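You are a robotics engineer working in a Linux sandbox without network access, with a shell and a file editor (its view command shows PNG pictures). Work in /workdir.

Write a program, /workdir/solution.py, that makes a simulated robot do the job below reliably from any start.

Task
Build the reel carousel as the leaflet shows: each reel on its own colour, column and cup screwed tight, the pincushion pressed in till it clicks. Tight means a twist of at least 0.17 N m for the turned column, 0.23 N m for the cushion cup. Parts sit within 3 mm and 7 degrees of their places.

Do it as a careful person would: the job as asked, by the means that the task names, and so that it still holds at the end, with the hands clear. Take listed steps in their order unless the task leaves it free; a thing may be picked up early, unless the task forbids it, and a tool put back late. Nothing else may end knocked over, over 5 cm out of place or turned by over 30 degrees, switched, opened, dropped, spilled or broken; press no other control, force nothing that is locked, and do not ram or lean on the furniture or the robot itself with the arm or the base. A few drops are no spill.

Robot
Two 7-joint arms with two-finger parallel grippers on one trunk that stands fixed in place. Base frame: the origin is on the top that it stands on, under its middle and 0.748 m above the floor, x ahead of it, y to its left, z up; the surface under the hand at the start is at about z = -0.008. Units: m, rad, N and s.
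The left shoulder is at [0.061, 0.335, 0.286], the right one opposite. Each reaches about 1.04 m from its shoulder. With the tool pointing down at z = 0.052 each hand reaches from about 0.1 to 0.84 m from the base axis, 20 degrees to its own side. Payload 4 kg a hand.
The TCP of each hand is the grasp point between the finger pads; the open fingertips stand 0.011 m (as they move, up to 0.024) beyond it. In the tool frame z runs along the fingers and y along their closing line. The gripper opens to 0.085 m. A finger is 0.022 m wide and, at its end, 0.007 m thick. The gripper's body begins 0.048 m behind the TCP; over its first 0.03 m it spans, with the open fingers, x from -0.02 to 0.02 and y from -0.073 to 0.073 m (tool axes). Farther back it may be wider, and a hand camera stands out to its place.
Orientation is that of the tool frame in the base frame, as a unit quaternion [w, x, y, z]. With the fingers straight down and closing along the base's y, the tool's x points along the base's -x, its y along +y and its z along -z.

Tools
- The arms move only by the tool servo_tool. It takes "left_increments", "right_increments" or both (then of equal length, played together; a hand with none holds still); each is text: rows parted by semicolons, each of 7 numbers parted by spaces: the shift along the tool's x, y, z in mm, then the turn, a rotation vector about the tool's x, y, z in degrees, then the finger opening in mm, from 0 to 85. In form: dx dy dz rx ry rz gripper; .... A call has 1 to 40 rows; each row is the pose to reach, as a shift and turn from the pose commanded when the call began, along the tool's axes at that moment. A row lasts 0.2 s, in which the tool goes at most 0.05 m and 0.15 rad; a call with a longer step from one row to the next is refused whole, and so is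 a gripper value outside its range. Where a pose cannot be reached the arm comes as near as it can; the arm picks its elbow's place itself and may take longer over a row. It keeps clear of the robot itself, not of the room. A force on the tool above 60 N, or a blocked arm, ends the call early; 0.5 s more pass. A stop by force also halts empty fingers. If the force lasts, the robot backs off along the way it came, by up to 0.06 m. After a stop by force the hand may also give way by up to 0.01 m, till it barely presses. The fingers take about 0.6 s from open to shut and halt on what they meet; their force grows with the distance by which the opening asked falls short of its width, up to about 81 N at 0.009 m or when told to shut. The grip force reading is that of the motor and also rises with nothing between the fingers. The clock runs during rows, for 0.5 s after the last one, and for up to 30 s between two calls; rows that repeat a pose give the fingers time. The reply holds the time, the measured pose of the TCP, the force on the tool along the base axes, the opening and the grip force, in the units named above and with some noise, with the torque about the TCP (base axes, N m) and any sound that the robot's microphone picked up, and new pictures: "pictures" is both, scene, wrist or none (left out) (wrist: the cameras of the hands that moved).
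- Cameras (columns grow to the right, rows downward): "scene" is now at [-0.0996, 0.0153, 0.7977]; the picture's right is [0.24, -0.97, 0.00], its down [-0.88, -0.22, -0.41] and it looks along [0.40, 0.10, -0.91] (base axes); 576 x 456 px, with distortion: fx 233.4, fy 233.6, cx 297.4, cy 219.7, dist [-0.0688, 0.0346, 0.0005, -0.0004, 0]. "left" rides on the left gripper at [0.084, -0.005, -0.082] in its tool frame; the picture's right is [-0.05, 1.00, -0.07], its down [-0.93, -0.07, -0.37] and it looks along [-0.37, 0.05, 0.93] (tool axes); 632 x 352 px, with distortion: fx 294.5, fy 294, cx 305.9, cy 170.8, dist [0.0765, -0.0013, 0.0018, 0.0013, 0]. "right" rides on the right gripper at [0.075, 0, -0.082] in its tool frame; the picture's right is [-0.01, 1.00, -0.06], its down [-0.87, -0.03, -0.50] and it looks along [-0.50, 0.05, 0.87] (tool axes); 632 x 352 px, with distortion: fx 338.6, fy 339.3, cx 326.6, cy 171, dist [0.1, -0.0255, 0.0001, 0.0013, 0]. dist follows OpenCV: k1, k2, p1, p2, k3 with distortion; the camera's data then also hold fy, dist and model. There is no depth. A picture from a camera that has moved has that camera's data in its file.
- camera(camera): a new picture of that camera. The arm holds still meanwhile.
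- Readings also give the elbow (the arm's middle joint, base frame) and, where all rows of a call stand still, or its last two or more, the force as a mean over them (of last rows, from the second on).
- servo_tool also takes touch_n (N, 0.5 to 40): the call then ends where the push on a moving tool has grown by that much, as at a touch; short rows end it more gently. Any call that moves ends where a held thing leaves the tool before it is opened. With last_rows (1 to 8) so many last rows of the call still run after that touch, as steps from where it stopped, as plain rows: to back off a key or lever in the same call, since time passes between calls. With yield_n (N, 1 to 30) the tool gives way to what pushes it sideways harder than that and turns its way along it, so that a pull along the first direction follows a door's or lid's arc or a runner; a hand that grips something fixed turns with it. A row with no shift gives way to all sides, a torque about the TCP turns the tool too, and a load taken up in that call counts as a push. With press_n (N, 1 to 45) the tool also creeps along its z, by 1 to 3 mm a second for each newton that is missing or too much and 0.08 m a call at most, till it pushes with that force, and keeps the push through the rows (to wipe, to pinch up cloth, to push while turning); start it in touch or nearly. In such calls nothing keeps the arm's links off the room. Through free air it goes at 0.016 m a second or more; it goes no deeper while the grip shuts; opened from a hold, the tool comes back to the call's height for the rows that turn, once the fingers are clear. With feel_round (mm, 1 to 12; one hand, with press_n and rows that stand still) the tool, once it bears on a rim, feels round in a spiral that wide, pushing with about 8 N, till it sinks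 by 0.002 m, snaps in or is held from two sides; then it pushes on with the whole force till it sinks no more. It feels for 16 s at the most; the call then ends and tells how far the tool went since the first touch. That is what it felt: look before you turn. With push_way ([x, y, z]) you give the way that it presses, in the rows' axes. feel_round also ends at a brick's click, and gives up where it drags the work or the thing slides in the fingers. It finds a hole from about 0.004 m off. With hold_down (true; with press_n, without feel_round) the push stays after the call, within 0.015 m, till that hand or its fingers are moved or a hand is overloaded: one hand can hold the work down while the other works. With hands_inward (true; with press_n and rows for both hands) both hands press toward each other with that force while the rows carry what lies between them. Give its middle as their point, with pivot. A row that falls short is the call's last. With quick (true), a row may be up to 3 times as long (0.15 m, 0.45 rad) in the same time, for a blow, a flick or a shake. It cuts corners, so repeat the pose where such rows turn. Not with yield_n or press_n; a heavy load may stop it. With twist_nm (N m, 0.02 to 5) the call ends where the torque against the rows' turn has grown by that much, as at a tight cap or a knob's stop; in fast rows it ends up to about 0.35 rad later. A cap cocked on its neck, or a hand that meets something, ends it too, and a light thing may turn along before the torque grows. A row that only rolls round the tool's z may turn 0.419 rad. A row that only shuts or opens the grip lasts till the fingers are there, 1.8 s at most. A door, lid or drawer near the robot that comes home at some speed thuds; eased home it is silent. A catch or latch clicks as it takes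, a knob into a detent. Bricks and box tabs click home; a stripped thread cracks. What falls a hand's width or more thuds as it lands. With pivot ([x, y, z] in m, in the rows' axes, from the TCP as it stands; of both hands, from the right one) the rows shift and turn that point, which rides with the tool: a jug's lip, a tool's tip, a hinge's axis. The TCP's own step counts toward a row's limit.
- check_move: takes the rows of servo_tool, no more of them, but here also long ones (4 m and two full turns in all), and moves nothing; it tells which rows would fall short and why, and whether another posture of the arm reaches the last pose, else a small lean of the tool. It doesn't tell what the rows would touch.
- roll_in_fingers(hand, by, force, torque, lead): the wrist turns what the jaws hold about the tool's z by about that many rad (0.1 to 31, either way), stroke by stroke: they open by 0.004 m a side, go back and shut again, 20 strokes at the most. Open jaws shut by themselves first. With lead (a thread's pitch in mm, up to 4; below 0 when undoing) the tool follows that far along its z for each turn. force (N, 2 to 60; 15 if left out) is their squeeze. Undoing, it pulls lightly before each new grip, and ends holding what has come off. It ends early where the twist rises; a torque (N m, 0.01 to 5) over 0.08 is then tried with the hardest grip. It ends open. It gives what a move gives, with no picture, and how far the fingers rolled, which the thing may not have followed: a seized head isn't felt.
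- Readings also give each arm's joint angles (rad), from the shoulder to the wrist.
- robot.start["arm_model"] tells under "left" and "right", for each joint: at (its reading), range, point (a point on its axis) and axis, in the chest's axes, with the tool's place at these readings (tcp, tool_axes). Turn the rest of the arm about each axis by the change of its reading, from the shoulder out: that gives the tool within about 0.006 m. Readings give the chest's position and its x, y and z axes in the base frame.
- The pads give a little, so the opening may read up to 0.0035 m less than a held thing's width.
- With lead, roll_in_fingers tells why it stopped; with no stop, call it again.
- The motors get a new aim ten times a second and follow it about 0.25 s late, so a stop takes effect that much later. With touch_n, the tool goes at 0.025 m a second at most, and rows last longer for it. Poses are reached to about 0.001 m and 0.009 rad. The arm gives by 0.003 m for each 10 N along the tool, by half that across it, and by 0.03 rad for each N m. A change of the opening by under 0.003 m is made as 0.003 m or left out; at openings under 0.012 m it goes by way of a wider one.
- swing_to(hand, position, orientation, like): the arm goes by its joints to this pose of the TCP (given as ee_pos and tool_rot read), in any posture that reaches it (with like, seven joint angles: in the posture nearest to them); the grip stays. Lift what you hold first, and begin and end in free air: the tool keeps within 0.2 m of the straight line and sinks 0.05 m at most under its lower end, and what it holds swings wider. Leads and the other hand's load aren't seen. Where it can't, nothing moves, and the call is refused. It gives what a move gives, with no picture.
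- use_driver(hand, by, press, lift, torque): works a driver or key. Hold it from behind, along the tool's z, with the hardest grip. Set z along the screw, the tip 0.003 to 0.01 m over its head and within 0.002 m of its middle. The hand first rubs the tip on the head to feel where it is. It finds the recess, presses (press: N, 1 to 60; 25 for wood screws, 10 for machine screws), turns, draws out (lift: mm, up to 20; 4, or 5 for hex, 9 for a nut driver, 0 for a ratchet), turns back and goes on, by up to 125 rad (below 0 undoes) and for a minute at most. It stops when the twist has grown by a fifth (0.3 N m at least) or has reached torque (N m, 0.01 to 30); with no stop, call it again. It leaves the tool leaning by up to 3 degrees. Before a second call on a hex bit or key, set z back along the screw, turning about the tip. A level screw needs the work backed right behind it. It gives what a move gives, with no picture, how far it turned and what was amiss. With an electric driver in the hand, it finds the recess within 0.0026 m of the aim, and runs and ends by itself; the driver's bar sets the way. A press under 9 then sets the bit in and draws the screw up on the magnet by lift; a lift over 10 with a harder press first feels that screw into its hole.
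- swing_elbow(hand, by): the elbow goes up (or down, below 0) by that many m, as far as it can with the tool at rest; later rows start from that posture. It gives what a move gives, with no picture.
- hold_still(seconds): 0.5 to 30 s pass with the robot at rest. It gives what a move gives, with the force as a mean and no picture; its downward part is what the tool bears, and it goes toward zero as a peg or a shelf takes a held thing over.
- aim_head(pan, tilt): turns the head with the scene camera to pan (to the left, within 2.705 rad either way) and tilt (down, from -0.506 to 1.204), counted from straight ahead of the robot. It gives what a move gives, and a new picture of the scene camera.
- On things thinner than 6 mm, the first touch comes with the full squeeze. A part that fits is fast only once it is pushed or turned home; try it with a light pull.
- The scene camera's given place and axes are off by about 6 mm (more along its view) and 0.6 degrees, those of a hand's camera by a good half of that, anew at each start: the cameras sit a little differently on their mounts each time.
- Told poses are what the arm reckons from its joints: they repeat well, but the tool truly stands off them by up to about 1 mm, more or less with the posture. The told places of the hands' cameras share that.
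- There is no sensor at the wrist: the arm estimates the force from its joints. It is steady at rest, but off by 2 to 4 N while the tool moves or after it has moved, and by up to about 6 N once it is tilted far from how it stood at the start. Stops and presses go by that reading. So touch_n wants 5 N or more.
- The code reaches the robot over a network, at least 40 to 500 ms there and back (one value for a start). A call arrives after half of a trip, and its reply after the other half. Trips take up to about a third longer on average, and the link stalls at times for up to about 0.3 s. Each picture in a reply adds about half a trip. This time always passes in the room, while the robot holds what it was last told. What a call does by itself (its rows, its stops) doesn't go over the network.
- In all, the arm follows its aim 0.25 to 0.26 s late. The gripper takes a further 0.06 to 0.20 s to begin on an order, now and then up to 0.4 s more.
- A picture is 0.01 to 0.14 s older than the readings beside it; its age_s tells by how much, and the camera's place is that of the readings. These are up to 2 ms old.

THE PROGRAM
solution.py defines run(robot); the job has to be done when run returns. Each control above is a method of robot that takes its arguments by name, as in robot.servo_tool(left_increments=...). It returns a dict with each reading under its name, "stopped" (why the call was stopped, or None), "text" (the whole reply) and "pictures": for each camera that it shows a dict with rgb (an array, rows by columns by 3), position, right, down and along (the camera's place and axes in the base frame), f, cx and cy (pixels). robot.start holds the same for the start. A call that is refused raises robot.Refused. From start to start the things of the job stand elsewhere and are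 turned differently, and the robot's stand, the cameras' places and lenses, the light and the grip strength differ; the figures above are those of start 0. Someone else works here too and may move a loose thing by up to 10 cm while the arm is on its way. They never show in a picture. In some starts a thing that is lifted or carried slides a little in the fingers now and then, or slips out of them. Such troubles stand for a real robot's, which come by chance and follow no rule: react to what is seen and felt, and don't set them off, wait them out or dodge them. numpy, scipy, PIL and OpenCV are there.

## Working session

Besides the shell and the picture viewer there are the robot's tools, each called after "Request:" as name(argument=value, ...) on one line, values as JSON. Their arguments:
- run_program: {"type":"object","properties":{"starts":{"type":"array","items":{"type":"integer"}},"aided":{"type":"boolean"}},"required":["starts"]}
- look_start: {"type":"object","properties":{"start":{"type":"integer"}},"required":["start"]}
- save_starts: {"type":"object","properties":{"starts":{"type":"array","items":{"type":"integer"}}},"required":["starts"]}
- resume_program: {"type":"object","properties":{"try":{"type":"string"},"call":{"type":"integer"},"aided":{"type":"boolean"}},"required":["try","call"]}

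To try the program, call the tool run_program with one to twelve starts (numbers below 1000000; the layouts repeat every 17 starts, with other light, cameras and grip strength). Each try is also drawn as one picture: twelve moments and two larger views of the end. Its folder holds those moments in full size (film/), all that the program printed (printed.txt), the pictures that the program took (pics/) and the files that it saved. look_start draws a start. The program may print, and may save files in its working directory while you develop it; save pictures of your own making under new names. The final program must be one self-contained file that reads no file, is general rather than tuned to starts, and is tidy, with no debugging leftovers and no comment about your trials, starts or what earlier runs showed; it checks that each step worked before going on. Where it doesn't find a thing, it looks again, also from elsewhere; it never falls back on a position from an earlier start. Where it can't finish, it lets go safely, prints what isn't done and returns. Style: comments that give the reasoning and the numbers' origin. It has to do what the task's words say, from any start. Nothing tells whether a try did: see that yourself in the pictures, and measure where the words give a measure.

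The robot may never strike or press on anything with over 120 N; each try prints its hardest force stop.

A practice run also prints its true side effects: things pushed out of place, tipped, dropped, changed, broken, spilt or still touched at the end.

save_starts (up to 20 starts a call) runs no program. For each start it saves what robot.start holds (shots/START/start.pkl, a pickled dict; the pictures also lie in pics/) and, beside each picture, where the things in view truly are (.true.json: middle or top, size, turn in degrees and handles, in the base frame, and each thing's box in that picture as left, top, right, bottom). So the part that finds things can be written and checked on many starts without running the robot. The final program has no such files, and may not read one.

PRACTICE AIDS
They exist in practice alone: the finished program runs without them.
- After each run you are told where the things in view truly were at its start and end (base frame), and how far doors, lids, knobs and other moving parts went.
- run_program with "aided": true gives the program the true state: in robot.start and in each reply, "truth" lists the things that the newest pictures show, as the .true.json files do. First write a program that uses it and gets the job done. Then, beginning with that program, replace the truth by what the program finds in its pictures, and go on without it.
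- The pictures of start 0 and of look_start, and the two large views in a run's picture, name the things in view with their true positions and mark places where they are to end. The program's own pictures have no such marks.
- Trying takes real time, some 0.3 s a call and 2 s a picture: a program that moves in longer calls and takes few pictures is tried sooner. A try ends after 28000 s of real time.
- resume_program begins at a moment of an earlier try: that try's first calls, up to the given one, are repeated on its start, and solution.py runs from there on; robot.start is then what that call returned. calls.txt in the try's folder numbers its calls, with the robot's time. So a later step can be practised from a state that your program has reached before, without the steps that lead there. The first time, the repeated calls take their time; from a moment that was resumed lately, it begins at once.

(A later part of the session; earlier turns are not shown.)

```bash
cd /workdir && cat dev/src/j_plan.py
```

```text
# ---------------------------------------------------------------- choosing grips

def grasp_on(part, heading, lean):
    """The pose that has the part's axis 10 mm in from the pads' ends, or as near as its
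    surroundings let the pads' lower corner come."""
    width, standing, lying = part.kind.grip
    if part.upright:
        centre, lowest = part.point(0, 0, standing + 8), part.point(0, 0, standing)[2]
    else:
        centre, lowest = part.point(0, 0, lying), part.bottom + 2 * MM
    tip, down = fingertip(width * part.size), Pose(centre, heading, lean).axes[:, 2]
    at = centre - (tip - 0.01) * down
    corner = at[2] + tip * down[2] - 0.011 * abs(np.sin(lean))
    return Pose(at + max(lowest - corner, 0) * UP, heading, lean)


def placing(load, seat, heading):
    """The pose that sets the held part on the seat; a shelf's pegs decide the heading."""
    upright = -np.arctan2(load.axis[0], -load.axis[2])
    lean = min(wrap(upright + seat.tilt), wrap(upright - seat.tilt), key=abs)
    if load.kind is SHELF and seat.seated:
        pegs = bearing(Pose(seat.foot, heading, lean).axes @ load.axes[:, 0])
        heading += wrap(2 * (seat.yaw - pegs)) / 2
    return Pose(seat.middle - Pose(seat.foot, heading, lean).axes @ load.middle, heading, lean)


def opening_for(part):
    return part.kind.grip[0] * part.size + 12 * MM


def headroom(part):
    """How far over its grasp the fingertips are well clear of the part."""
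    if not part.upright:
        return (2 * part.kind.radius + 25) * part.size
    return max(part.kind.height - part.kind.grip[1] + 25, 50) * part.size


def cheapest(options):
    return min(options, key=lambda option: option[0])


class Planner:
    """Weighs poses: one point of cost is worth about 20 degrees of lean, or a 7 mm gap."""

    HEADINGS = around(24)
    DETOUR = 5

    def __init__(self, room, mover, parts):
        self.room, self.mover, self.parts = room, mover, parts
        self.failures = []

    def strain(self, arm, gauge, pose, rise):
        cost = 0
        for stage in (pose, pose.shifted(rise * UP)):
            least = gauge(stage)
            if least < -0.01:
                return np.inf
            cost += (max(0.014 - least, 0) / 0.007) ** 2 + 4 * max(0.45 - posture(arm.hand, stage)[1], 0)
        for other, failed in self.failures:
            if other is arm and norm(failed.at - pose.at) < 0.03:
                cost += 2.5 * np.exp(-np.sum((failed.axes - pose.axes) ** 2) / 1.5)
        return cost

    def joined_to(self, seat):
        return [part for part in self.parts if part.kind not in (BASE, HOLDER)
                and cylinder_gap(seat.balls(), part.cylinders()) < MM]

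    def gauge_at(self, arm, seat):
        """The gauge for a hand at a part that sits here, without the parts that carry it."""
        return self.mover.gauge(arm, opening_for(seat), skip=self.joined_to(seat))

    def stroke(self, arm, seat):
        """The first heading and the length of the longest clockwise turn of the hand over a seat."""
        gauge, own = self.gauge_at(arm, seat), bearing(seat.foot - SHOULDER[arm.hand])
        headings = own + np.arange(-2.4, 2.41, 0.1)
        runs = ndimage.label([gauge(grasp_on(seat, heading, 0.0)) > 0.012 for heading in headings])[0]
        if not runs.any():
            return own, 0.0
        longest = headings[runs == np.bincount(runs)[1:].argmax() + 1]
        # Toward the ends of the wrist's range the arm swings its elbow out.
        longest = np.sort(longest[np.argsort(abs(longest - own))[:36]])
        return longest[-1], longest[-1] - longest[0]

    def way_in(self, arm, load, seat):
        """The cost and the pose of setting the load on the seat."""
        if seat.seated and load.doubtful:
            return np.inf, None
        poses, extra = [placing(load, seat, heading) for heading in self.HEADINGS], 0
        if seat.seated and load.kind in TIGHT:
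            # A thread is started by rolling the wrist, so the part has to be on the tool's axis.
            first, length = self.stroke(arm, seat)
            poses, extra = [placing(load, seat, first)], 0.7 * (3.5 - length)
            if abs(poses[0].lean) > 0.06 or norm(load.foot[:2]) > 3 * MM or length < 0.8:
                return np.inf, None
        gauge, rise = self.gauge_at(arm, seat), headroom(seat)
        own = bearing(seat.foot - SHOULDER[arm.hand])
        screens = cylinders_of(part for part in self.parts if norm((part.foot - seat.foot)[:2]) > 0.02)
        spots = seat.point(0, 0, seat.kind.height) + 0.012 * level(around(4))

        def cost(pose):
            # The hand's camera should see the seat from above it, past the column or the cushion.
            blind = hidden(spots, pose.at + rise * UP + pose.axes @ arm.lens_at, screens).mean()
            return self.strain(arm, gauge, pose, rise) + 0.1 * abs(wrap(pose.heading - own)) + 2 * blind

        return cheapest((cost(pose) + extra, pose) for pose in poses)

    def push(self, arm, part):
        """The cost, the arm and the pose of having the shut fingertips on the part's top."""
        gauge, now = self.mover.gauge(arm, 0.0, skip=self.joined_to(part)), arm.pose
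        top = part.point(0, 0, part.kind.height)
        poses = [Pose(top, now.heading + turn, lean) for turn in around(12) for lean in (0, -0.3, 0.3)]
        poses = [pose.shifted(-fingertip(0) * pose.axes[:, 2]) for pose in poses]
        return cheapest((self.strain(arm, gauge, pose, 0.03) + 8 * abs(pose.lean) + 2 * norm(pose.at - now.at)
                         + 0.2 * abs(wrap(pose.heading - now.heading)), arm, pose) for pose in poses)

    def way_down(self, arm, load, seat, near):
        """The cost, the pose and the spot of putting the load on the table, for a better grip.

        The hand can tip a part by some 100 degrees, so one that is upside down has to be laid
        on its side first.
        """
        plain = grasp_on(seat, 0.0, 0.0)
        next_arm = min(self.mover.arms.values(), key=lambda other: (other is not arm) + min(
            self.way_in(other, seat.turned(turn).held(plain.at, plain.axes), seat)[0]
            for turn in (around(4) / 2 if seat.kind is SHELF else [0])))
        cells = self.room.cells[::5, ::5][self.room.top[::5, ::5]]
        spots = np.c_[cells, np.full(len(cells), self.room.floor)]
        costs = 2 * norm(spots - near) + 20 * np.maximum(0.15 - spots[:, 0], 0)
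        for hand in (arm.hand, next_arm.hand):
            costs += 20 * np.maximum(abs(norm((spots - SHOULDER[hand])[:, :2]) - 0.46) - 0.15, 0)
        cylinders, options = cylinders_of(self.parts), []
        for k in np.argsort(costs)[:300]:
            ball = np.r_[spots[k] + 0.01 * UP, load.kind.radius * load.size][None]
            room = min(cylinder_gap(ball, cylinders), self.room.thing_gap(ball),
                       self.room.wall_gap(ball) - 0.03)
            if room > 0.012:
                options.append((costs[k] + 40 * max(0.07 - room, 0), k))
        best = np.inf, None, None
        for tilt in np.sort(load.kind.tilts[load.kind.tilts < 2]):
            model = resting(load.kind, load.size, tilt)
            if abs(placing(load, model, 0.0).lean) > 1.2:
                continue
            for cost, k in sorted(options)[:60:3]:
                cost += self.DETOUR * (tilt + (tilt > 0))
                if cost < best[0] - 0.3:
                    more, pose = self.way_in(arm, load, model.moved(spots[k]))
                    best = cheapest([best, (cost + more, pose, model.moved(spots[k]))])
        return best

    def grips(self, part):
        """The part and poses to take it with, in groups that leave it alike in the fingers."""
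        if part.kind is SHELF and part.plumb:
            return [(part, [grasp_on(part, heading + turn, lean) for turn in (0, np.pi)])
                    for heading in self.HEADINGS[:12] for lean in np.arange(-0.75, 0.76, 0.25)]
        if part.plumb:
            return [(part, [grasp_on(part, heading, lean) for heading in self.HEADINGS])
                    for lean in np.arange(-1, 0.81, 0.2)]
        # The jaws have to close across its axis.
        ends = [part] + [part.moved(np.zeros(3), turn_by(np.pi * part.axes[:, 1]))] * (part.kind in (DOWEL, REEL))
        return [(end, [grasp_on(end, bearing(side * end.axis), side * lean)]) for end in ends
                for side in (1, -1) for lean in [*np.arange(-1.05, 1.1, 0.15), end.tilt]]

    def grasp(self, part, seat):
        """The arm and the pose to take the part with, so that it can go on to its seat."""
        options = []
        for arm in self.mover.arms.values():
            gauge, now = self.mover.gauge(arm, opening_for(part), skip=[part]), arm.pose
            for end, poses in self.grips(part):
                cost, pose = cheapest((self.strain(arm, gauge, pose, headroom(part)) + norm(pose.at - now.at)
                                       + 0.1 * abs(wrap(pose.heading - now.heading)), pose) for pose in poses)
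                # The lean that is needed is best shared out between taking and setting down.
                later = placing(end.held(pose.at, pose.axes), seat, 0.0).lean
                options.append((cost + 1.5 * abs(pose.lean + later), arm, pose, end))
        options.sort(key=lambda option: option[0])
        best = (np.inf,)
        for detour in (0, self.DETOUR):
            for cost, arm, pose, end in options:
                if cost + detour < best[0] - 0.2:
                    load = end.held(pose.at, pose.axes)
                    more = (self.way_down(arm, load, seat, part.foot) if detour
                            else self.way_in(arm, load, seat))[0]
                    best = cheapest([best, (cost + detour + more, arm, pose, end)])
        if best[0] == np.inf:
            raise Trouble(f"no hand can get at the {part.kind.name}")
        part.become(best[3])
        return best[1:3]
```

```bash
cd /workdir && cat dev/src/k_job.py; cat dev/tail.py dev/mk.sh
```

```text
# ---------------------------------------------------------------- the job

# In the leaflet's order: the height of each part's foot over the table when it is home, and
# how far above that it first meets its stud, hole or peg (mm); the push that takes it home.
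Joint = namedtuple("Joint", "height way push")
JOINTS = {COLUMN: Joint(22, 12, 8), DOWEL: Joint(5, 17, 12), REEL: Joint(22, 48, 6),
          SHELF: Joint(117, 30, 6), CUP: Joint(137, 10, 8), CUSHION: Joint(157, 8, 10),
          THIMBLE: Joint(124.5, 15, 6)}
PITCH = 1.25 * MM
TIGHT = {COLUMN: 0.17, CUP: 0.23}


class Job:
    def __init__(self, robot):
        self.link, self.room, self.parts = Link(robot), Room(), []
        self.mover = Mover(self.link, self.room, self.parts)
        self.eyes = Eyes(self.link, self.room, self.mover, self.parts)
        self.planner = Planner(self.room, self.mover, self.parts)
        self.arm, self.aim, self.last_seen, self.misses = self.mover.arms["left"], None, {}, 0

    def seated(self, kind):
        return [part for part in self.parts if part.kind is kind and part.seated]

    def seats(self, kind):
        base, height = self.eyes.base, JOINTS[kind].height
        # The leaflet has the shelf's pegs in line with the red and the white disc.
        axes = base.axes @ turn_z(bearing(HOLES[self.eyes.discs.index("red")]))
        if kind in (DOWEL, REEL):
            feet = base.world(HOLES + height * UP)
        elif kind is THIMBLE:
            feet = [self.seated(SHELF)[0].point(x, 0, height - JOINTS[SHELF].height) for x in PEGS]
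        else:
            feet = [base.point(0, 0, height)]
        seats = [Part(kind, foot, axes, base.size) for foot in feet]
        for seat in seats:
            seat.seated = True
        return seats

    def free_seats(self, kind):
        """The seats that are still empty, by their numbers."""
        return {k: seat for k, seat in enumerate(self.seats(kind))
                if all(norm((seat.foot - other.foot)[:2]) > 0.02 for other in self.seated(kind))}

    def seat_for(self, part):
        free = self.free_seats(part.kind)
        if part.seated or not part.thread:
            return min(self.seats(part.kind) if part.seated else free.values(),
                       key=lambda seat: min(norm((seat.foot - part.foot)[:2]), 0.02))
        reels = [part] + [reel for reel in self.eyes.loose(REEL) if reel is not part and reel.thread]
        name = name_colours([np.median(reel.thread, 0) for reel in reels],
                            [self.eyes.discs[k] for k in free])[0]
        return free[self.eyes.discs.index(name)]

    def press(self, force, rows=6, **options):
        """Pushes straight down with this force."""
        return self.arm.rows([np.zeros(6)] * rows, press_n=force,
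                             push_way=(-UP @ self.arm.axes).tolist(), **options)

    def release(self, part):
        """Opens the fingers and takes the push off: the arm gives by about 0.5 mm for each N."""
        self.arm.grip(opening_for(part), max(self.arm.reading("force")[2] - 2, 0) * 0.5 * MM)

    def holds(self, part):
        """Whether the jaws have halted on about its width; a fallen part may be held anywhere."""
        if self.arm.reading("grip_force") < 25:
            # The squeeze is off, so the width says nothing until the fingers have settled.
            self.link.call("hold_still", seconds=1)
        short = part.kind.grip[0] * part.size - self.arm.width
        return -5 * MM < short < (12 if part.doubtful else 6) * MM and self.arm.width > 3 * MM

    def check_grip(self, part=None):
        part = part or self.arm.load
        if not self.holds(part):
            raise Trouble(f"the fingers don't hold the {part.kind.name}")

    def find(self, kind):
        """The next loose part of this kind; one that has fallen is taken first."""
        eyes = self.eyes
        focus = self.last_seen.pop(kind, eyes.base.middle)
        if eyes.missing(kind) and kind in eyes.fallen:
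            eyes.rummage(kind, focus, list(self.free_seats(kind).values()))
        if not eyes.search(lambda: not eyes.missing(kind), focus):
            eyes.fallen.add(kind)
        if not eyes.loose(kind):
            raise Trouble(f"no {kind.name} is to be seen")
        part = min(eyes.loose(kind), key=lambda part: norm(part.foot - eyes.base.foot) + part.upright)
        self.last_seen[kind] = part.middle
        return part

    def pick(self, kind):
        part = self.find(kind)
        seat = self.seat_for(part)
        off = seat.local(part.foot)
        if part.tilt < 0.15 and norm(off[:2]) < 3 and off[2] < JOINTS[kind].way + 1:
            # It has fallen right onto its seat.
            part.seated = True
            return
        arm, pose = self.arm, self.aim = self.planner.grasp(part, seat)
        arm.opening, rise = opening_for(part), headroom(part) * UP
        self.mover.travel(arm, pose.shifted(rise), rest=1)
        self.eyes.confirm(self.eyes.picture(arm), part)
        turn = 0 if part.plumb else wrap(2 * (bearing(part.axis) - pose.heading)) / 2
        pose = grasp_on(part, pose.heading + turn, pose.lean)
        if norm(pose.at - self.aim.at) > 8 * MM or abs(turn) > 0.2:
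            raise Trouble(f"the {kind.name} has moved")
        arm.straight(pose.shifted(rise * 0.7))
        if arm.straight(pose, 5 * MM, touch_n=8):
            if arm.at[2] > pose.at[2] + 4 * MM:
                self.parts.remove(part)
                self.eyes.fallen.add(kind)
                raise Trouble(f"the fingers met something on their way to the {kind.name}")
            pose = pose.shifted((arm.at[2] - pose.at[2] + 2 * MM) * UP)
        if norm(arm.at - pose.at) > 0.7 * MM:
            arm.straight(pose)
        arm.grip(0)
        arm.load, self.misses = part.held(arm.at, arm.axes), 0
        arm.load.foot[1] = 0
        self.parts.remove(part)
        self.check_grip()
        arm.straight(arm.pose.shifted(rise), 12 * MM)
        self.check_grip()

    def carry(self, pose):
        """Brings the load to a pose, and measures it and the base from there."""
        self.mover.travel(self.arm, pose, rest=1)
        self.check_grip()
        view = self.eyes.picture(self.arm)
        self.eyes.sight_load(view, self.arm)
        self.eyes.sight_base(view)

    def let_go(self):
        part = self.arm.load.carried(self.arm.at, self.arm.axes)
        self.release(part)
        self.arm.load = None
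        self.last_seen[part.kind] = part.middle
        if part.plumb:
            part.axes = turn_z(part.yaw)
            self.parts.append(part)
        return part

    def rise_from(self, part):
        self.arm.straight(self.arm.pose.shifted(headroom(part) * UP), 15 * MM, rest=1)

    def put_down(self):
        """Puts the load on the table, to be gripped anew by either hand."""
        arm = self.arm
        _, pose, spot = self.planner.way_down(arm, arm.load, self.seat_for(arm.load), arm.at)
        if not pose:
            raise Trouble(f"there is no room to put the {arm.load.kind.name} down")
        self.aim = pose
        self.carry(pose.shifted(0.03 * UP))
        pose = placing(arm.load, spot, pose.heading)
        arm.straight(pose.shifted(9 * MM * UP), 10 * MM)
        arm.straight(pose.shifted(-6 * MM * UP), 1.5 * MM, touch_n=5)
        self.check_grip()
        part = self.let_go()
        part.foot[2], part.doubtful = self.room.floor, False
        self.eyes.fallen.add(part.kind)
        self.rise_from(part)

    def deliver(self):
        arm, kind = self.arm, self.arm.load.kind
        seat = self.seat_for(arm.load)
        cost, pose = self.planner.way_in(arm, arm.load, seat)
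        if cost > 12:
            return self.put_down()
        self.aim, way = pose, JOINTS[kind].way * seat.size
        self.carry(pose.shifted((way + 0.016) * UP))
        seat = self.seat_for(arm.load)
        pose = placing(arm.load, seat, pose.heading)
        if norm((pose.at - self.aim.at)[:2]) > 8 * MM:
            raise Trouble(f"the {kind.name} is not over its seat")
        for height in (9 * MM, 4 * MM):
            arm.straight(pose.shifted((way + height) * UP), 8 * MM)
            self.check_grip()
        arm.straight(pose.shifted(-2 * MM * UP), 2 * MM, touch_n=5)
        self.check_grip()
        if arm.at[2] - pose.at[2] > way - 3 * MM:
            self.press(8, 3, feel_round=4 + 4 * self.misses)
            self.check_grip()
        self.press(JOINTS[kind].push)
        self.check_grip()
        # The cup's thread begins right at its mouth, so it alone need not have sunk yet.
        if kind is not CUP and arm.at[2] - pose.at[2] > way - 2 * MM:
            self.misses += 1
            arm.load.doubtful = self.misses > 1
            raise Trouble(f"the {kind.name} did not go in")
        if kind in TIGHT:
            arm.roll(self.planner.stroke(arm, seat)[1], PITCH)
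        part = self.let_go()
        part.seated = True
        return self.rise_from(part)

    def tighten(self, kind):
        """Tells whether the thread bears its twist with some to spare, four times running.

        The torque reading is noisy, so one stop proves nothing. The push keeps the loose base
        from turning along; the pads would slide at about half of their squeeze.
        """
        for _ in range(4):
            self.press(min(0.35 * float(self.arm.reading("grip_force")), 22), 5)
            if not self.arm.roll(0.2, PITCH, 0.04, twist_nm=TIGHT[kind] + 0.08):
                return False
        return True

    def screw(self, part):
        """Turns the part down in strokes of the wrist until it is tight."""
        seat = self.seat_for(part)
        arm = self.arm = max(self.mover.arms.values(),
                             key=lambda arm: self.planner.stroke(arm, seat)[1] * (1 + (arm is self.arm)))
        first, length = self.planner.stroke(arm, seat)
        if length < 0.8:
            raise Trouble(f"there is no room to turn the {part.kind.name}")
        self.aim, arm.opening = grasp_on(part, first, 0.0), opening_for(part)
        self.mover.travel(arm, self.aim.shifted(headroom(part) * UP))
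        if arm.straight(self.aim, 5 * MM, touch_n=8):
            raise Trouble(f"the fingers met something on their way to the {part.kind.name}")
        snug = False
        # The longer thread, the cup's, has under eight turns.
        for _ in range(int(12 * 2 * np.pi / length)):
            arm.straight(grasp_on(part, first, 0.0))
            arm.grip(0)
            self.check_grip(part)
            if snug and self.tighten(part.kind):
                self.release(part)
                return self.rise_from(part)
            self.press(10, 4)
            left = wrap(arm.pose.heading - first + length / 2) + length / 2
            snug = arm.roll(left, PITCH, 0.3, twist_nm=0.2)
            self.release(part)
            turned = wrap(first - length / 2 - arm.pose.heading) + length / 2
            part.foot[2] = max(seat.foot[2], part.foot[2] - PITCH * turned / (2 * np.pi))
            arm.roll(-turned)
        raise Trouble(f"the {part.kind.name} does not get tight")

    def push_home(self, part):
        """Presses on the part's top with the shut fingertips, which cannot slide as the pads do."""
        _, arm, pose = cheapest(self.planner.push(arm, part) for arm in self.mover.arms.values())
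        self.arm, self.aim, arm.opening = arm, pose, 0.0
        self.mover.travel(arm, pose.shifted(0.03 * UP), rest=4)
        if not arm.straight(pose.shifted(-8 * MM * UP), 3 * MM, touch_n=6):
            raise Trouble(f"the fingertips don't meet the {part.kind.name}")
        self.press(20, 4)
        # A push fit takes up to 36 N, and the force reading may be 6 N off.
        self.press(43, 8)
        part.foot[2] = arm.at[2] + fingertip(0) * arm.axes[2, 2] - part.kind.height * part.size
        arm.straight(arm.pose.shifted(0.03 * UP), 10 * MM)
        arm.opening = opening_for(part)
        arm.straight(pose.shifted(0.03 * UP), rest=2)

    def inspect(self, part):
        """Looks at a part on its seat, and forgets it if it isn't there. Returns the seat."""
        view = self.eyes.picture(self.arm)
        for _ in range(3):
            self.eyes.sight_base(view)
            seat = self.seat_for(part)
            if norm(seat.middle - view.at) < 0.4 and Outline(view, seat, self.eyes.others(part)).share > 0.4:
                seen = self.eyes.sight_seated(view, part, seat)
                if seen:
                    part.foot, part.axes = np.r_[seat.foot[:2], seen.foot[2]], seen.axes
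                    return seat
            view = self.eyes.look_at(seat.middle, 0.22)
        self.parts.remove(part)
        self.eyes.fallen.add(part.kind)
        raise Trouble(f"the {part.kind.name} is not on its seat")

    def finish(self, part):
        """Makes fast a part that has been set on its seat, and checks it."""
        kind, felt = part.kind, part.foot[2]
        seat = self.inspect(part)
        # Heights are seen to about 2.5 mm and felt to about 1.5 mm, unless the pads have slid.
        if kind in TIGHT:
            self.screw(part)
            self.eyes.find_base()
            for each in self.seated(SHELF) + [part]:
                seat = self.inspect(each)
        elif kind is CUSHION or max(felt, part.foot[2] - 1.5 * MM) > seat.foot[2] + 2.5 * MM and kind is not SHELF:
            self.push_home(part)
            if kind is CUSHION and not self.link.clicks:
                raise Trouble("the pincushion has not clicked")
        askew = kind is SHELF and abs(wrap(2 * (part.yaw - seat.yaw))) / 2 > np.radians(4)
        if askew or part.foot[2] > seat.foot[2] + 5 * MM:
            part.seated = kind in TIGHT
            raise Trouble(f"the {kind.name} does not sit right")
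        part.foot, part.checked = seat.foot, True

    def recover(self):
        """Notes what has failed or been lost, and takes the hand up out of the work."""
        arm = self.arm
        if self.aim:
            self.planner.failures.append((arm, self.aim))
        if arm.load and not self.holds(arm.load):
            self.eyes.fallen.add(arm.load.kind)
            self.last_seen[arm.load.kind] = np.r_[arm.at[:2], self.room.floor + 0.04]
            arm.grip(max(opening_for(arm.load), arm.width + 8 * MM))
            arm.load = None
        if not arm.load and arm.width > arm.opening + 2 * MM:
            arm.grip(arm.width + 8 * MM)
        if self.aim and norm((arm.at - self.aim.at)[:2]) < 0.03:
            arm.straight(arm.pose.shifted(max(self.aim.at[2] + 0.07 - arm.at[2], 0) * UP), 12 * MM)

    def step(self, kind):
        self.aim = None
        unchecked = [part for part in self.seated(kind) if not part.checked]
        if not self.eyes.base:
            self.prepare()
        elif unchecked:
            self.finish(unchecked[0])
        elif self.arm.load:
            self.deliver()
        else:
            self.pick(kind)

    def count(self, kind):
        return sum(part.checked for part in self.seated(kind))

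    def install(self, kind):
        """Gets one more part of this kind home."""
        done, troubles, self.link.clicks = self.count(kind), 0, 0
        for _ in range(30):
            try:
                self.step(kind)
            except Trouble as trouble:
                troubles += 1
                self.recover()
                if troubles > 7:
                    raise
                print(f"Trying again: {trouble}.")
            if self.count(kind) > done:
                return
        raise Trouble(f"no grip on the {kind.name} will do for its seat")

    def prepare(self):
        self.eyes.overview(self.link.robot.start)
        self.eyes.turn_head(-0.5)
        self.mover.unwind()
        self.eyes.get_ready()
        self.eyes.search(lambda: not any(map(self.eyes.missing, KIT)), self.eyes.base.foot)

    def build(self):
        for kind in JOINTS:
            while self.count(kind) < KIT[kind]:
                self.install(kind)

    def stand_back(self):
        if self.arm.load:
            self.put_down()
        for arm in self.mover.arms.values():
            self.mover.park(arm)


def run(robot):
    job = Job(robot)
    for stage in (job.build, job.stand_back):
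        try:
            stage()
        except Trouble as trouble:
            print(f"Giving up: {trouble}.")
    undone = [f"{KIT[kind] - job.count(kind)} x {kind.name}" for kind in JOINTS if job.count(kind) < KIT[kind]]
    print("Not fitted: " + ", ".join(undone) if undone else "The carousel is built.")


# ======== dev only
import pickle,sys,time,traceback,os,gzip
np.set_printoptions(precision=2,suppress=True,linewidth=220)
class Dev:
    n=0; depth=0; job=None; nv=0; truth=None
def log(*a): print(*a,file=Dev.log)
class Out:
    def write(s,t):
        Dev.log.write(t)
    def flush(s): pass
def dump(tag):
    j=Dev.job; r=j.link.robot; rd=j.link.readings; j.link.robot=None
    j.link.readings={k:v for k,v in rd.items() if k not in('pictures','arm_model')}
    class P(pickle.Pickler):
        def persistent_id(s,o):
            if isinstance(o,Kind): return next(k for k,v in globals().items() if v is o)
            if isinstance(o,type) and globals().get(o.__name__) is o and o.__module__==Job.__module__: return o.__name__
    d=j.room.distances; c=j.room.cells; j.room.distances=j.room.cells=None
    with gzip.open(f'{tag}.gz','wb',1) as f: P(f).dump((Dev.n,j))
    j.link.robot=r; j.link.readings=rd; j.room.distances=d; j.room.cells=c
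def undump(f,G=None):
    G=G or globals()
    class U(pickle.Unpickler):
        def persistent_load(s,k): return G[k]
    n,j=U(gzip.open(f,'rb')).load(); j.room.cells=G['Room']().cells; j.room.rebuild(); return n,j
_call=Link.call
def call(self,control,**k):
    r=_call(self,control,**k); Dev.n+=1
    if control=='servo_tool':
        h='left' if 'left_increments' in k else 'right'; a=Dev.job.mover.arms[h]; p=a.pose
        keys=('clock','left_','right_','chest','head pan','left joints','right joints')
        ex=' | '.join(l for l in r['text'].split('\n') if not l.startswith(keys)).replace("the commanded pose is now the measured one","").replace("the force on the tool changed by as much as was asked; the commanded pose now lies on the row's line, as far along as the tool got","TOUCH")
        log(f"  #{Dev.n} t{r['clock']:.0f} {h[0]} n{k[h+'_increments'].count(';')+1}",{x:v for x,v in k.items() if 'incr' not in x and x!='push_way'} or '',(p.at*1000).round(1),'h%.2f l%.2f'%p[1:],'F',r[h+'_force'],'Mz',r[h+'_moment'][2],'w%.1f/%.0f g%.0f'%(a.width*1000,a.opening*1000,r[h+'_grip_force']),'e%.2f'%norm(posture(h,p)[0]-a.reading('elbow')),ex[:300])
    elif control!='camera': log(f"  #{Dev.n}",control,k)
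    return r
Link.call=call
_view=Eyes.view
def view(self,cam,reply):
    v=_view(self,cam,reply); a=self.mover.arms.get(cam); Dev.truth=reply.get('truth')
    def pp(p): return (p.kind.name,p.foot,p.axes,p.size,p.seated)
    with gzip.open(f'v{Dev.n:04d}.gz','wb',1) as f:
        pickle.dump(dict(reply['pictures'][cam],cam=cam,corr=a.correction if a else np.zeros(6),tint=self.tints[cam],floor=self.room.floor,parts=[pp(p) for p in self.parts],load=a and a.load and pp(a.load.carried(a.at,a.axes)),state={k:x for k,x in self.link.readings.items() if k not in('pictures','truth','arm_model')},truth=Dev.truth),f)
    log(f'  #{Dev.n} picture {cam}')
    return v
Eyes.view=view
def trace(cls,name,before=None,after=None):
    f=getattr(cls,name)
    def g(self,*a,**k):
        t=time.process_time(); b=before and before(self,*a,**k)
        try: r=f(self,*a,**k)
        except Trouble as e:
            if not hasattr(e,'seen'): e.seen=1; log(f'!! TROUBLE #{Dev.n} in {name}: {e}'); dump(f'e{Dev.n:04d}')
            raise
        if after: after(self,r,b,time.process_time()-t,*a,**k)
        return r
    setattr(cls,name,g)
def desc(p): return f'{p.kind.name}{(p.middle*1000).round(0)}'+('' if p.upright else f'axis{p.axis.round(1)}')
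def terr(p):
    T=[t for t in Dev.truth or [] if p.kind.name.split()[-1] in t['name'].split()[-1]]
    if not T: return ''
    t=min(T,key=lambda t:norm(p.middle-t['centre'])); return f" err{((p.middle-t['centre'])*1000).round(1)} tilt{t['tilt']} {t['name'].split()[0]}"
for nm in('pick','deliver','finish','put_down','prepare'):
    trace(Job,nm,lambda s,*a,nm=nm:(log(f"== {nm} #{Dev.n} t{s.link.readings['clock']:.0f}",*[x.name if isinstance(x,Kind) else desc(x) for x in a]),dump(f's{Dev.n:04d}')))
trace(Planner,'grasp',None,lambda s,r,b,t,p,seat:log('  grasp',desc(p),r[0].hand,'h%.2f l%.2f'%r[1][1:],'cpu%.1f'%t))
trace(Eyes,'notice',lambda s,v:list(s.parts),lambda s,r,b,t,v:(set(b)!=set(s.parts) or t>1) and log('  notice +',[desc(p)+terr(p) for p in s.parts if p not in b and (p.kind is not DOWEL or not p.upright)],'-',[desc(p) for p in b if p not in s.parts],'cpu%.1f'%t))
trace(Eyes,'confirm',lambda s,v,p:p.foot.copy(),lambda s,r,b,t,v,p:log('  confirm',((p.foot-b)*1000).round(1),'m%.2f'%Outline(v,p,s.others(p)).match(),terr(p)))
trace(Eyes,'sight_base',lambda s,v:copy(s.base),lambda s,r,b,t,v:log('  base',((s.base.foot-b.foot)*1000).round(1),'dyaw%.3f yaw%.1f'%(wrap(s.base.yaw-b.yaw),np.degrees(s.base.yaw)),'share%.2f m%.2f'%((o:=Outline(v,s.base,s.others(s.base))).share,o.match()),terr(s.base)))
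trace(Eyes,'sight_load',lambda s,v,a:copy(a.load),lambda s,r,b,t,v,a:log('  load d',((a.load.foot-b.foot)*1000).round(1),'foot',(a.load.foot*1000).round(1),'tilt%.3f'%np.cross(b.axis,a.load.axis)[1],'share%.2f m%.2f m0 %.2f'%((o:=Outline(v,p:=a.load.carried(a.at,a.axes),s.parts)).share,o.match(),Outline(v,b.carried(a.at,a.axes),s.parts).match()),terr(p),'cpu%.1f'%t))
trace(Eyes,'sight_seated',None,lambda s,r,b,t,v,p,seat:log('  seated',p.kind.name,'felt',((p.foot-seat.foot)*1000).round(1),r and ('seen',((r.foot-seat.foot)*1000).round(1).tolist(),'yaw%.3f'%(wrap(2*(r.yaw-seat.yaw))/2),'share%.2f m%.2f'%((o:=Outline(v,r,s.others(p))).share,o.match())),terr(seat),(np.median(p.thread,0),s.discs[int(round(bearing(s.base.local(seat.foot))/np.pi*3))%6]) if p.thread else ''))
trace(Eyes,'get_ready',None,lambda s,r,b,t:log('  calib',*[a.correction*1000 for a in s.mover.arms.values()],desc(s.base),'size%.4f'%(s.base.size*1000),terr(s.base),s.discs))
trace(Eyes,'find_base',lambda s:copy(s.base),lambda s,r,b,t:log('  find_base',((s.base.foot-b.foot)*1000).round(1),'dyaw%.3f'%wrap(s.base.yaw-b.yaw),'red%.0f'%np.degrees(wrap(s.base.yaw+s.discs.index('red')*np.pi/3)),[t['yaw'] for t in Dev.truth or [] if 'base' in t['name']],'cpu%.1f'%t))
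trace(Eyes,'rummage',lambda s,*a:list(s.parts),lambda s,r,b,t,k,f,seats:log('  rummage',k.name,(f*1000).round(),[desc(p)+terr(p) for p in s.parts if p not in b],'cpu%.1f'%t))
trace(Job,'push_home',None,lambda s,r,b,t,p:log('   pushed %.1f'%((p.foot[2]-s.seat_for(p).foot[2])*1000),'clicks',s.link.clicks))
_tri=triangulate
def triangulate(views,guesses,known):
    r=_tri(views,guesses,known); log('  tri',r[0] and desc(r[0])+terr(r[0]),'%.2f'%r[1]); return r
_init=Job.__init__
def init(self,robot):
    Dev.job=self
    if STATE:
        import base64,io
        Dev.n,j=undump(io.BytesIO(base64.b64decode(STATE))); self.__dict__=j.__dict__; self.link.robot=robot
    else: _init(self,robot)
Job.__init__=init
_run=run
def run(robot):
    Dev.log=open('log.txt','w',buffering=1); out=sys.stdout; sys.stdout=Out()
    try:
        if 'experiment' in globals(): experiment(Job(robot))
        else: _run(robot)
    except Exception: log(traceback.format_exc()); print(traceback.format_exc()[-300:],file=out)
    dump(f's{Dev.n:04d}'); log(f"== END #{Dev.n} t{Dev.job.link.readings['clock']:.0f} cpu{time.process_time():.0f}")
    sys.stdout=out
#!/bin/bash
# mk.sh [state.gz|-] [experiment.py]
cd /workdir; cat dev/src/*.py dev/tail.py > solution.py
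if [ -n "$1" ] && [ "$1" != - ]; then echo "STATE='$(base64 -w0 $1)'" >> solution.py; else echo "STATE=None" >> solution.py; fi
[ -n "$2" ] && cat $2 >> solution.py
python3 -c "import solution"
```

```bash
cd /workdir && cat dev/lib.py dev/sv.py dev/lg.sh dev/ed.py dev/sum.py dev/t_j.py dev/t_r.py; ls runs | tail -30; df -h . | tail -1
```

```text
import glob,pickle,sys,time
from PIL import Image
exec(compile(''.join(open(f).read() for f in sorted(glob.glob('/workdir/dev/src/*.py'))),'/tmp/SRC.py','exec'))
open('/tmp/SRC.py','w').write(''.join(open(f).read() for f in sorted(glob.glob('/workdir/dev/src/*.py'))))
np.set_printoptions(precision=2,suppress=True,linewidth=200)
KN={'carousel base':BASE,'reel dowel':DOWEL,'cotton reel':REEL,'thimble shelf':SHELF,'steel thimble':THIMBLE,'turned column':COLUMN,'cushion cup':CUP,'pincushion':CUSHION,'dowel holder':HOLDER}
class FL:
    def __init__(s,r): s.readings=r
def mkview(f,tints=None,corr=np.zeros(6)):
    p=pickle.load(open(f,'rb')); cam=p['cam']; v=View(p,corr); v.p=p; v.file=f; v.cam=cam
    for h in SIDE:
        a=Arm(FL(p['state']),h)
        if h==cam: v.cover_fingers(a.at,a.axes,min(a.width,.085),0.004); v.cover_balls(stand_balls(cam))
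        else: v.cover_balls(a.balls())
    v.cover_balls(MAST)
    if tints is not None:
        v.find_table(tints.get(cam)); tints.setdefault(cam,v.table_tint)
    return v
def tparts(truth,size):
    out=[]
    for t in truth:
        for k,kind in KN.items():
            if k in t['name']:
                R=turn_z(np.radians(t['yaw']))@turn_y(np.radians(t['tilt'])); h=kind.bulk[:,3].max()
                p=Part(kind,np.array(t['centre'])-R[:,2]*h/2*size,R,size); p.name=t['name']; out.append(p)
    return out
def tsize(d):
    T=pickle.load(open(d+'/truth.pkl','rb')).values()
    return [t for t in T if t['name']=='carousel base'][0]['size'][0]/184
def draw(v,parts,k=3,crop=True,pad=12,screens=(),col=(255,0,255),text=None,out=None):
    P=[Outline(v,p,screens).pixels for p in parts]; A=np.vstack(P+[np.zeros((0,2))])
    if crop and len(A): lo=np.maximum(A.min(0)-pad,0).astype(int); hi=(A.max(0)+pad).astype(int)
    else: lo=np.zeros(2,int); hi=np.array([v.width,v.height])
    a=v.lens['rgb'][lo[1]:hi[1],lo[0]:hi[0]]
    if out: k=out/max(a.shape[:2])
    a=cv2.resize(np.ascontiguousarray(a),None,fx=k,fy=k,interpolation=cv2.INTER_CUBIC)
    for q in (A-lo+0.5)*k-0.5: cv2.circle(a,tuple(np.int32(q*16)),12,col,-1,cv2.LINE_AA,4)
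    if text: cv2.putText(a,text,(2,11),0,0.4,(255,255,0))
    return a
def mont(ims,cols,out='/workdir/dev/a.png'):
    H=max(a.shape[0] for a in ims);W=max(a.shape[1] for a in ims);R=(len(ims)+cols-1)//cols
    M=np.zeros((R*H,cols*W,3),np.uint8)
    for i,a in enumerate(ims): M[i//cols*H:i//cols*H+a.shape[0],i%cols*W:i%cols*W+a.shape[1]]=a
    Image.fromarray(M).save(out)
DIRS=['/workdir/runs/009_start1']+['/workdir/runs/010_start%d'%i for i in(3,4,5,7,9,11,12,15,16)]
import gzip
KBN={k.name:k for k in list(globals().values()) if isinstance(k,Kind)}
def up(t):
    p=Part(KBN[t[0]],*t[1:4]); p.seated=t[4]; return p
def lv(f):
    p=pickle.load(gzip.open(f,'rb')); cam=p['cam']; v=View(p,p['corr']); v.p=p; v.cam=cam; v.file=f
    for h in SIDE:
        a=Arm.__new__(Arm); a.link=FL(p['state']); a.hand=h
        if h==cam: v.cover_fingers(a.at,a.axes,min(a.width,.085),0.0015); v.cover_balls(stand_balls(cam)); v.arm=a
        else: v.cover_balls(a.balls())
    v.cover_balls(MAST); v.find_table(p['tint']); v.parts=[up(t) for t in p['parts']]; v.load=p['load'] and up(p['load'])
    return v
def undump(f):
    G=globals()
    class U(pickle.Unpickler):
        def persistent_load(s,k): return G[k]
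    n,j=U(gzip.open(f,'rb')).load(); j.room.cells=Room().cells; j.room.rebuild(); return j
def show(v,k=1.0,lines=True):
    a=v.lens['rgb'].copy(); a=np.uint8(255*(a/255.)**0.8)
    if lines: a[cv2.morphologyEx(v.clear,cv2.MORPH_GRADIENT,np.ones((2,2)))>0]=(255,255,0)
    a=cv2.resize(a,None,fx=k,fy=k,interpolation=cv2.INTER_CUBIC); L=v.parts+([v.load] if v.load else [])
    for p in L if lines else []:
        for q in (Outline(v,p,[o for o in L if o is not p]).pixels+0.5)*k-0.5: cv2.circle(a,tuple(np.int32(q*16)),10,(0,255,255) if p is v.load else (255,0,255),-1,cv2.LINE_AA,4)
    cv2.putText(a,'/'.join(v.file.split('/')[-2:]),(2,11),0,0.4,(255,255,0)); return a
def views_of(d,lo=0,hi=9999,hands=True):
    """views with final calibration"""
    d='/workdir/runs/'+d.replace('_','_start'); j=undump(sorted(glob.glob(d+'/s*.gz'))[1 if glob.glob(d+'/s0000.gz') else 0])
    for f in sorted(glob.glob(d+'/v*.gz')):
        if lo<=int(f[-7:-3])<=hi:
            v=lv(f); v.n=int(f[-7:-3]); v.job=j
            if v.cam=='scene':
                if hands: continue
            else: v.correct(j.mover.arms[v.cam].correction)
            yield v
def truth0(d):
    T={}
    for f in sorted(glob.glob('/workdir/runs/'+d.replace('_','_start')+'/v00[0-5]*.gz')):
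        for t in pickle.load(gzip.open(f))['truth'] or []: T[(t['name'],tuple(np.round(t['centre'],2)))]=t
    return list(T.values())
from lib import *
# sv.py cols scale [raw] run:n ...
A=sys.argv[3:]; raw=A[0]=='raw'; A=A[raw:]; fs=[]
for a in A:
    if ':' in a: d,a=a.split(':')
    fs.append(min(glob.glob('/workdir/runs/%s/v*.gz'%d.replace('_','_start')),key=lambda f:abs(int(f[-7:-3])-int(a)-.1)))
mont([show(lv(f),float(sys.argv[2]),not raw) for f in fs],int(sys.argv[1]))
#!/bin/bash
# lg.sh 017_1 from to [width]
awk -v a=$2 -v b=$3 '/^  #[0-9]+/{n=substr($1,2)+0} n>=a && n<=b' /workdir/runs/${1/_/_start}/log.txt | sed "s/ {'stopped.*//; s/ {'the left.*//; s/ {'the right.*//; s/stopped in row/stop/; s/ (\(left\|right\) hand)//; s/Mz \S* //" | cut -c1-${4:-170}
def sub(p,*pairs):
    p='/workdir/dev/src/'+p if '/' not in p else p; s=open(p).read()
    for a,b in pairs:
        assert a in s,(p,a); s=s.replace(a,b)
    open(p,'w').write(s)
def between(p,a,b,new):
    p='/workdir/dev/src/'+p if '/' not in p else p; s=open(p).read()
    i=s.index(a); j=s.index(b,i+1) if b else len(s)
    open(p,'w').write(s[:i]+new+s[j:])
import sys,glob,re
import numpy as np
pat=sys.argv[1]; what=sys.argv[2] if len(sys.argv)>2 else 't'
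for d in sorted(glob.glob(f'/workdir/runs/{pat}*'),key=lambda d:(d.split('_')[0],int(d.split('start')[1]))):
    L=open(d+'/log.txt').read().split('\n'); out=[]; n=0; kind=''
    for i,l in enumerate(L):
        m=re.match(r'  #(\d+)',l)
        if m: n=m[1]
        if l.startswith('== pick'): kind=l.split()[-1]
        if 't' in what and (l.startswith('!!') or 'Error' in l): out.append(l.replace('!! TROUBLE ',''))
        if 'w' in what and l.startswith('   twist'): out.append(l[9:])
        if 'w' in what and l.startswith('== finish') and ('cup' in l or 'column' in l): out.append('\n   '+l.split()[2]+kind)
        if 'f' in what and 'feel_round' in l: out.append(f'feel#{n} {kind}')
        if 's' in what and re.search(r"sound|click|thud",l): out.append(f'#{n} {kind} '+l[l.rfind("{'"):][:70])
        if 'd' in what and l.startswith('== put_down'): out.append(f'down#{n} {kind}')
        if 'p' in what and l.startswith('   pushed'): out.append(f'{kind}'+l[9:40])
        if l.startswith('== END'): out.append(l[3:])
    print(d.split('/')[-1],(' ' if what=='w' else ' | ').join(out))
from lib import *
for d in sorted(glob.glob('/workdir/runs/01[78]_start*')):
    out=[]; mx=0
    for f in sorted(glob.glob(d+'/v*.gz')):
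        p=pickle.load(gzip.open(f)); c=p['cam']
        if c=='scene': continue
        q=np.array(p['state'][c+'_joint angles']); mx=max(mx,abs(q[2]))
        if abs(q[2])>1.5 or d.endswith('18_start16') and int(f[-7:-3])>322: out.append(f[-6:-3]+c[0]+str(q.round(1)))
    print(d[-11:],mx,len(out),*out[-5:])
from lib import *
for f in('018_start8/e0121','018_start8/e0122','018_start8/e0140','018_start13/e0085','018_start13/e0086'):
    j=undump('/workdir/runs/%s.gz'%f); arm=j.arm; g=j.mover.gauge(arm,arm.opening); goal=j.aim.shifted(0.05*UP)
    print(f,goal.at,'h%.2f l%.2f'%goal[1:],'w',arm.width,[round(g(goal.shifted(h*UP))*1000) for h in np.arange(0,0.3,0.04)],[round(j.mover.gauge(arm,arm.width)(goal.shifted(h*UP))*1000) for h in np.arange(0,0.3,0.04)],round(g(j.mover.drawn_in(arm,goal.shifted(0.25*UP)))*1000))
010_start2
010_start3
010_start4
010_start5
010_start7
010_start9
011_start8
011_start9
012_start8
012_start9
013_start9
014_start9
015_start9
016_start9
017_start0
017_start1
017_start2
017_start3
017_start4
017_start5
017_start6
017_start7
018_start10
018_start11
018_start12
018_start13
018_start14
018_start15
018_start16
018_start8
/dev/vda        252G  2.9G   79G   4% /
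```

```bash
cd /workdir && for s in 8 10 11 12 13 14 15 16; do echo "--- $s"; grep -a "TROUBLE\|Giving\|Not fitted\|built" runs/018_start$s/log.txt | cut -c1-160 | head -16; done
```

```text
--- 8
!! TROUBLE #121 in pick: the right hand finds no free way
!! TROUBLE #122 in pick: the right hand finds no free way
!! TROUBLE #140 in pick: the right hand finds no free way
!! TROUBLE #413 in find_base: the base is not to be seen
!! TROUBLE #448 in find_base: the base is not to be seen
!! TROUBLE #476 in find_base: the base is not to be seen
!! TROUBLE #483 in find_base: the base is not to be seen
!! TROUBLE #488 in sight_base: the base was not where it had been
The carousel is built.
--- 10
!! TROUBLE #115 in pick: the fingers don't hold the dowel
!! TROUBLE #122 in grasp: no hand can get at the dowel
!! TROUBLE #122 in grasp: no hand can get at the dowel
!! TROUBLE #122 in grasp: no hand can get at the dowel
!! TROUBLE #122 in grasp: no hand can get at the dowel
!! TROUBLE #122 in grasp: no hand can get at the dowel
!! TROUBLE #122 in grasp: no hand can get at the dowel
!! TROUBLE #122 in grasp: no hand can get at the dowel
Giving up: no hand can get at the dowel.
Not fitted: 6 x dowel, 6 x reel, 1 x shelf, 1 x cup, 1 x pincushion, 2 x thimble
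--- 11
!! TROUBLE #63 in grasp: no hand can get at the column
!! TROUBLE #63 in grasp: no hand can get at the column
!! TROUBLE #63 in grasp: no hand can get at the column
!! TROUBLE #63 in grasp: no hand can get at the column
!! TROUBLE #63 in grasp: no hand can get at the column
!! TROUBLE #63 in grasp: no hand can get at the column
!! TROUBLE #63 in grasp: no hand can get at the column
!! TROUBLE #63 in grasp: no hand can get at the column
Giving up: no hand can get at the column.
Not fitted: 1 x column, 6 x dowel, 6 x reel, 1 x shelf, 1 x cup, 1 x pincushion, 2 x thimble
--- 12
!! TROUBLE #487 in find_base: the base is not to be seen
The carousel is built.
--- 13
!! TROUBLE #64 in confirm: the column is not where it was
!! TROUBLE #85 in pick: the right hand finds no free way
!! TROUBLE #86 in pick: the right hand finds no free way
!! TROUBLE #87 in pick: the right hand finds no free way
!! TROUBLE #88 in pick: the right hand finds no free way
!! TROUBLE #89 in pick: the right hand finds no free way
!! TROUBLE #90 in pick: the right hand finds no free way
!! TROUBLE #91 in pick: the right hand finds no free way
Giving up: the right hand finds no free way.
Not fitted: 1 x column, 6 x dowel, 6 x reel, 1 x shelf, 1 x cup, 1 x pincushion, 2 x thimble
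--- 14
!! TROUBLE #6 in get_ready: the base is not to be seen
!! TROUBLE #10 in get_ready: the base is not to be seen
!! TROUBLE #14 in get_ready: the base is not to be seen
!! TROUBLE #18 in get_ready: the base is not to be seen
!! TROUBLE #22 in get_ready: the base is not to be seen
!! TROUBLE #26 in get_ready: the base is not to be seen
!! TROUBLE #30 in get_ready: the base is not to be seen
!! TROUBLE #34 in get_ready: the base is not to be seen
Giving up: the base is not to be seen.
Not fitted: 1 x column, 6 x dowel, 6 x reel, 1 x shelf, 1 x cup, 1 x pincushion, 2 x thimble
--- 15
The carousel is built.
--- 16
!! TROUBLE #342 in pick: left hand out of reach, approached as far as the arm can: row 7 (row 7: joint 1 at its end (1 is at the shoulder); short by 0.021 m and
!! TROUBLE #343 in pick: left hand out of reach, approached as far as the arm can: row 1 (row 1: joint 1 at its end (1 is at the shoulder); short by 0.002 m and
!! TROUBLE #344 in pick: left hand out of reach, approached as far as the arm can: row 2 (row 2: joint 1 at its end (1 is at the shoulder); short by 0.007 m and
!! TROUBLE #345 in pick: left hand out of reach, approached as far as the arm can: row 1 (row 1: joint 1 at its end (1 is at the shoulder); short by 0.012 m and
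!! TROUBLE #346 in pick: left hand out of reach, approached as far as the arm can: row 1 (row 1: joint 1 at its end (1 is at the shoulder); short by 0.016 m and
!! TROUBLE #347 in pick: left hand out of reach, approached as far as the arm can: row 1 (row 1: joint 1 at its end (1 is at the shoulder); short by 0.021 m and
!! TROUBLE #348 in pick: left hand out of reach, approached as far as the arm can: row 1 (row 1: joint 1 at its end (1 is at the shoulder); short by 0.005 m and
!! TROUBLE #349 in pick: left hand out of reach, approached as far as the arm can: row 1 (row 1: joint 1 at its end (1 is at the shoulder); short by 0.032 m and
Giving up: left hand out of reach, approached as far as the arm can: row 1 (row 1: joint 1 at its end (1 is at the shoulder); short by 0.032 m and 0.017 rad).
Giving up: left hand out of reach, approached as far as the arm can: row 1 (row 1: joint 1 at its end (1 is at the shoulder); short by 0.028 m and 0.017 rad).
Not fitted: 1 x cup, 1 x pincushion, 2 x thimble
```

```bash
cd /workdir/dev && python3 sv.py 3 0.9 018_11:0 1 6 018_14:0 1 4 && ls ../runs/018_start14/ ../runs/018_start11 | tr '\n' ' '
```

```text
../runs/018_start11: calls.txt e0063.gz film film.png log.txt pics printed.txt s0000.gz s0063.gz s0064.gz solution.py v0000.gz v0001.gz v0008.gz v0012.gz v0015.gz v0021.gz v0025.gz v0028.gz v0034.gz v0036.gz v0038.gz v0040.gz v0042.gz v0044.gz v0046.gz v0050.gz v0053.gz v0056.gz v0063.gz  ../runs/018_start14/: calls.txt e0006.gz e0010.gz e0014.gz e0018.gz e0022.gz e0026.gz e0030.gz e0034.gz film film.png log.txt pics printed.txt s0000.gz s0006.gz s0010.gz s0014.gz s0018.gz s0022.gz s0026.gz s0030.gz s0034.gz solution.py v0000.gz v0001.gz v0004.gz v0005.gz v0006.gz v0007.gz v0008.gz v0009.gz v0010.gz v0011.gz v0012.gz v0013.gz v0014.gz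 v0015.gz v0016.gz v0017.gz v0018.gz v0019.gz v0020.gz v0021.gz v0022.gz v0023.gz v0024.gz v0025.gz v0026.gz v0027.gz v0028.gz v0029.gz v0030.gz v0031.gz v0032.gz v0033.gz v0034.gz 
```

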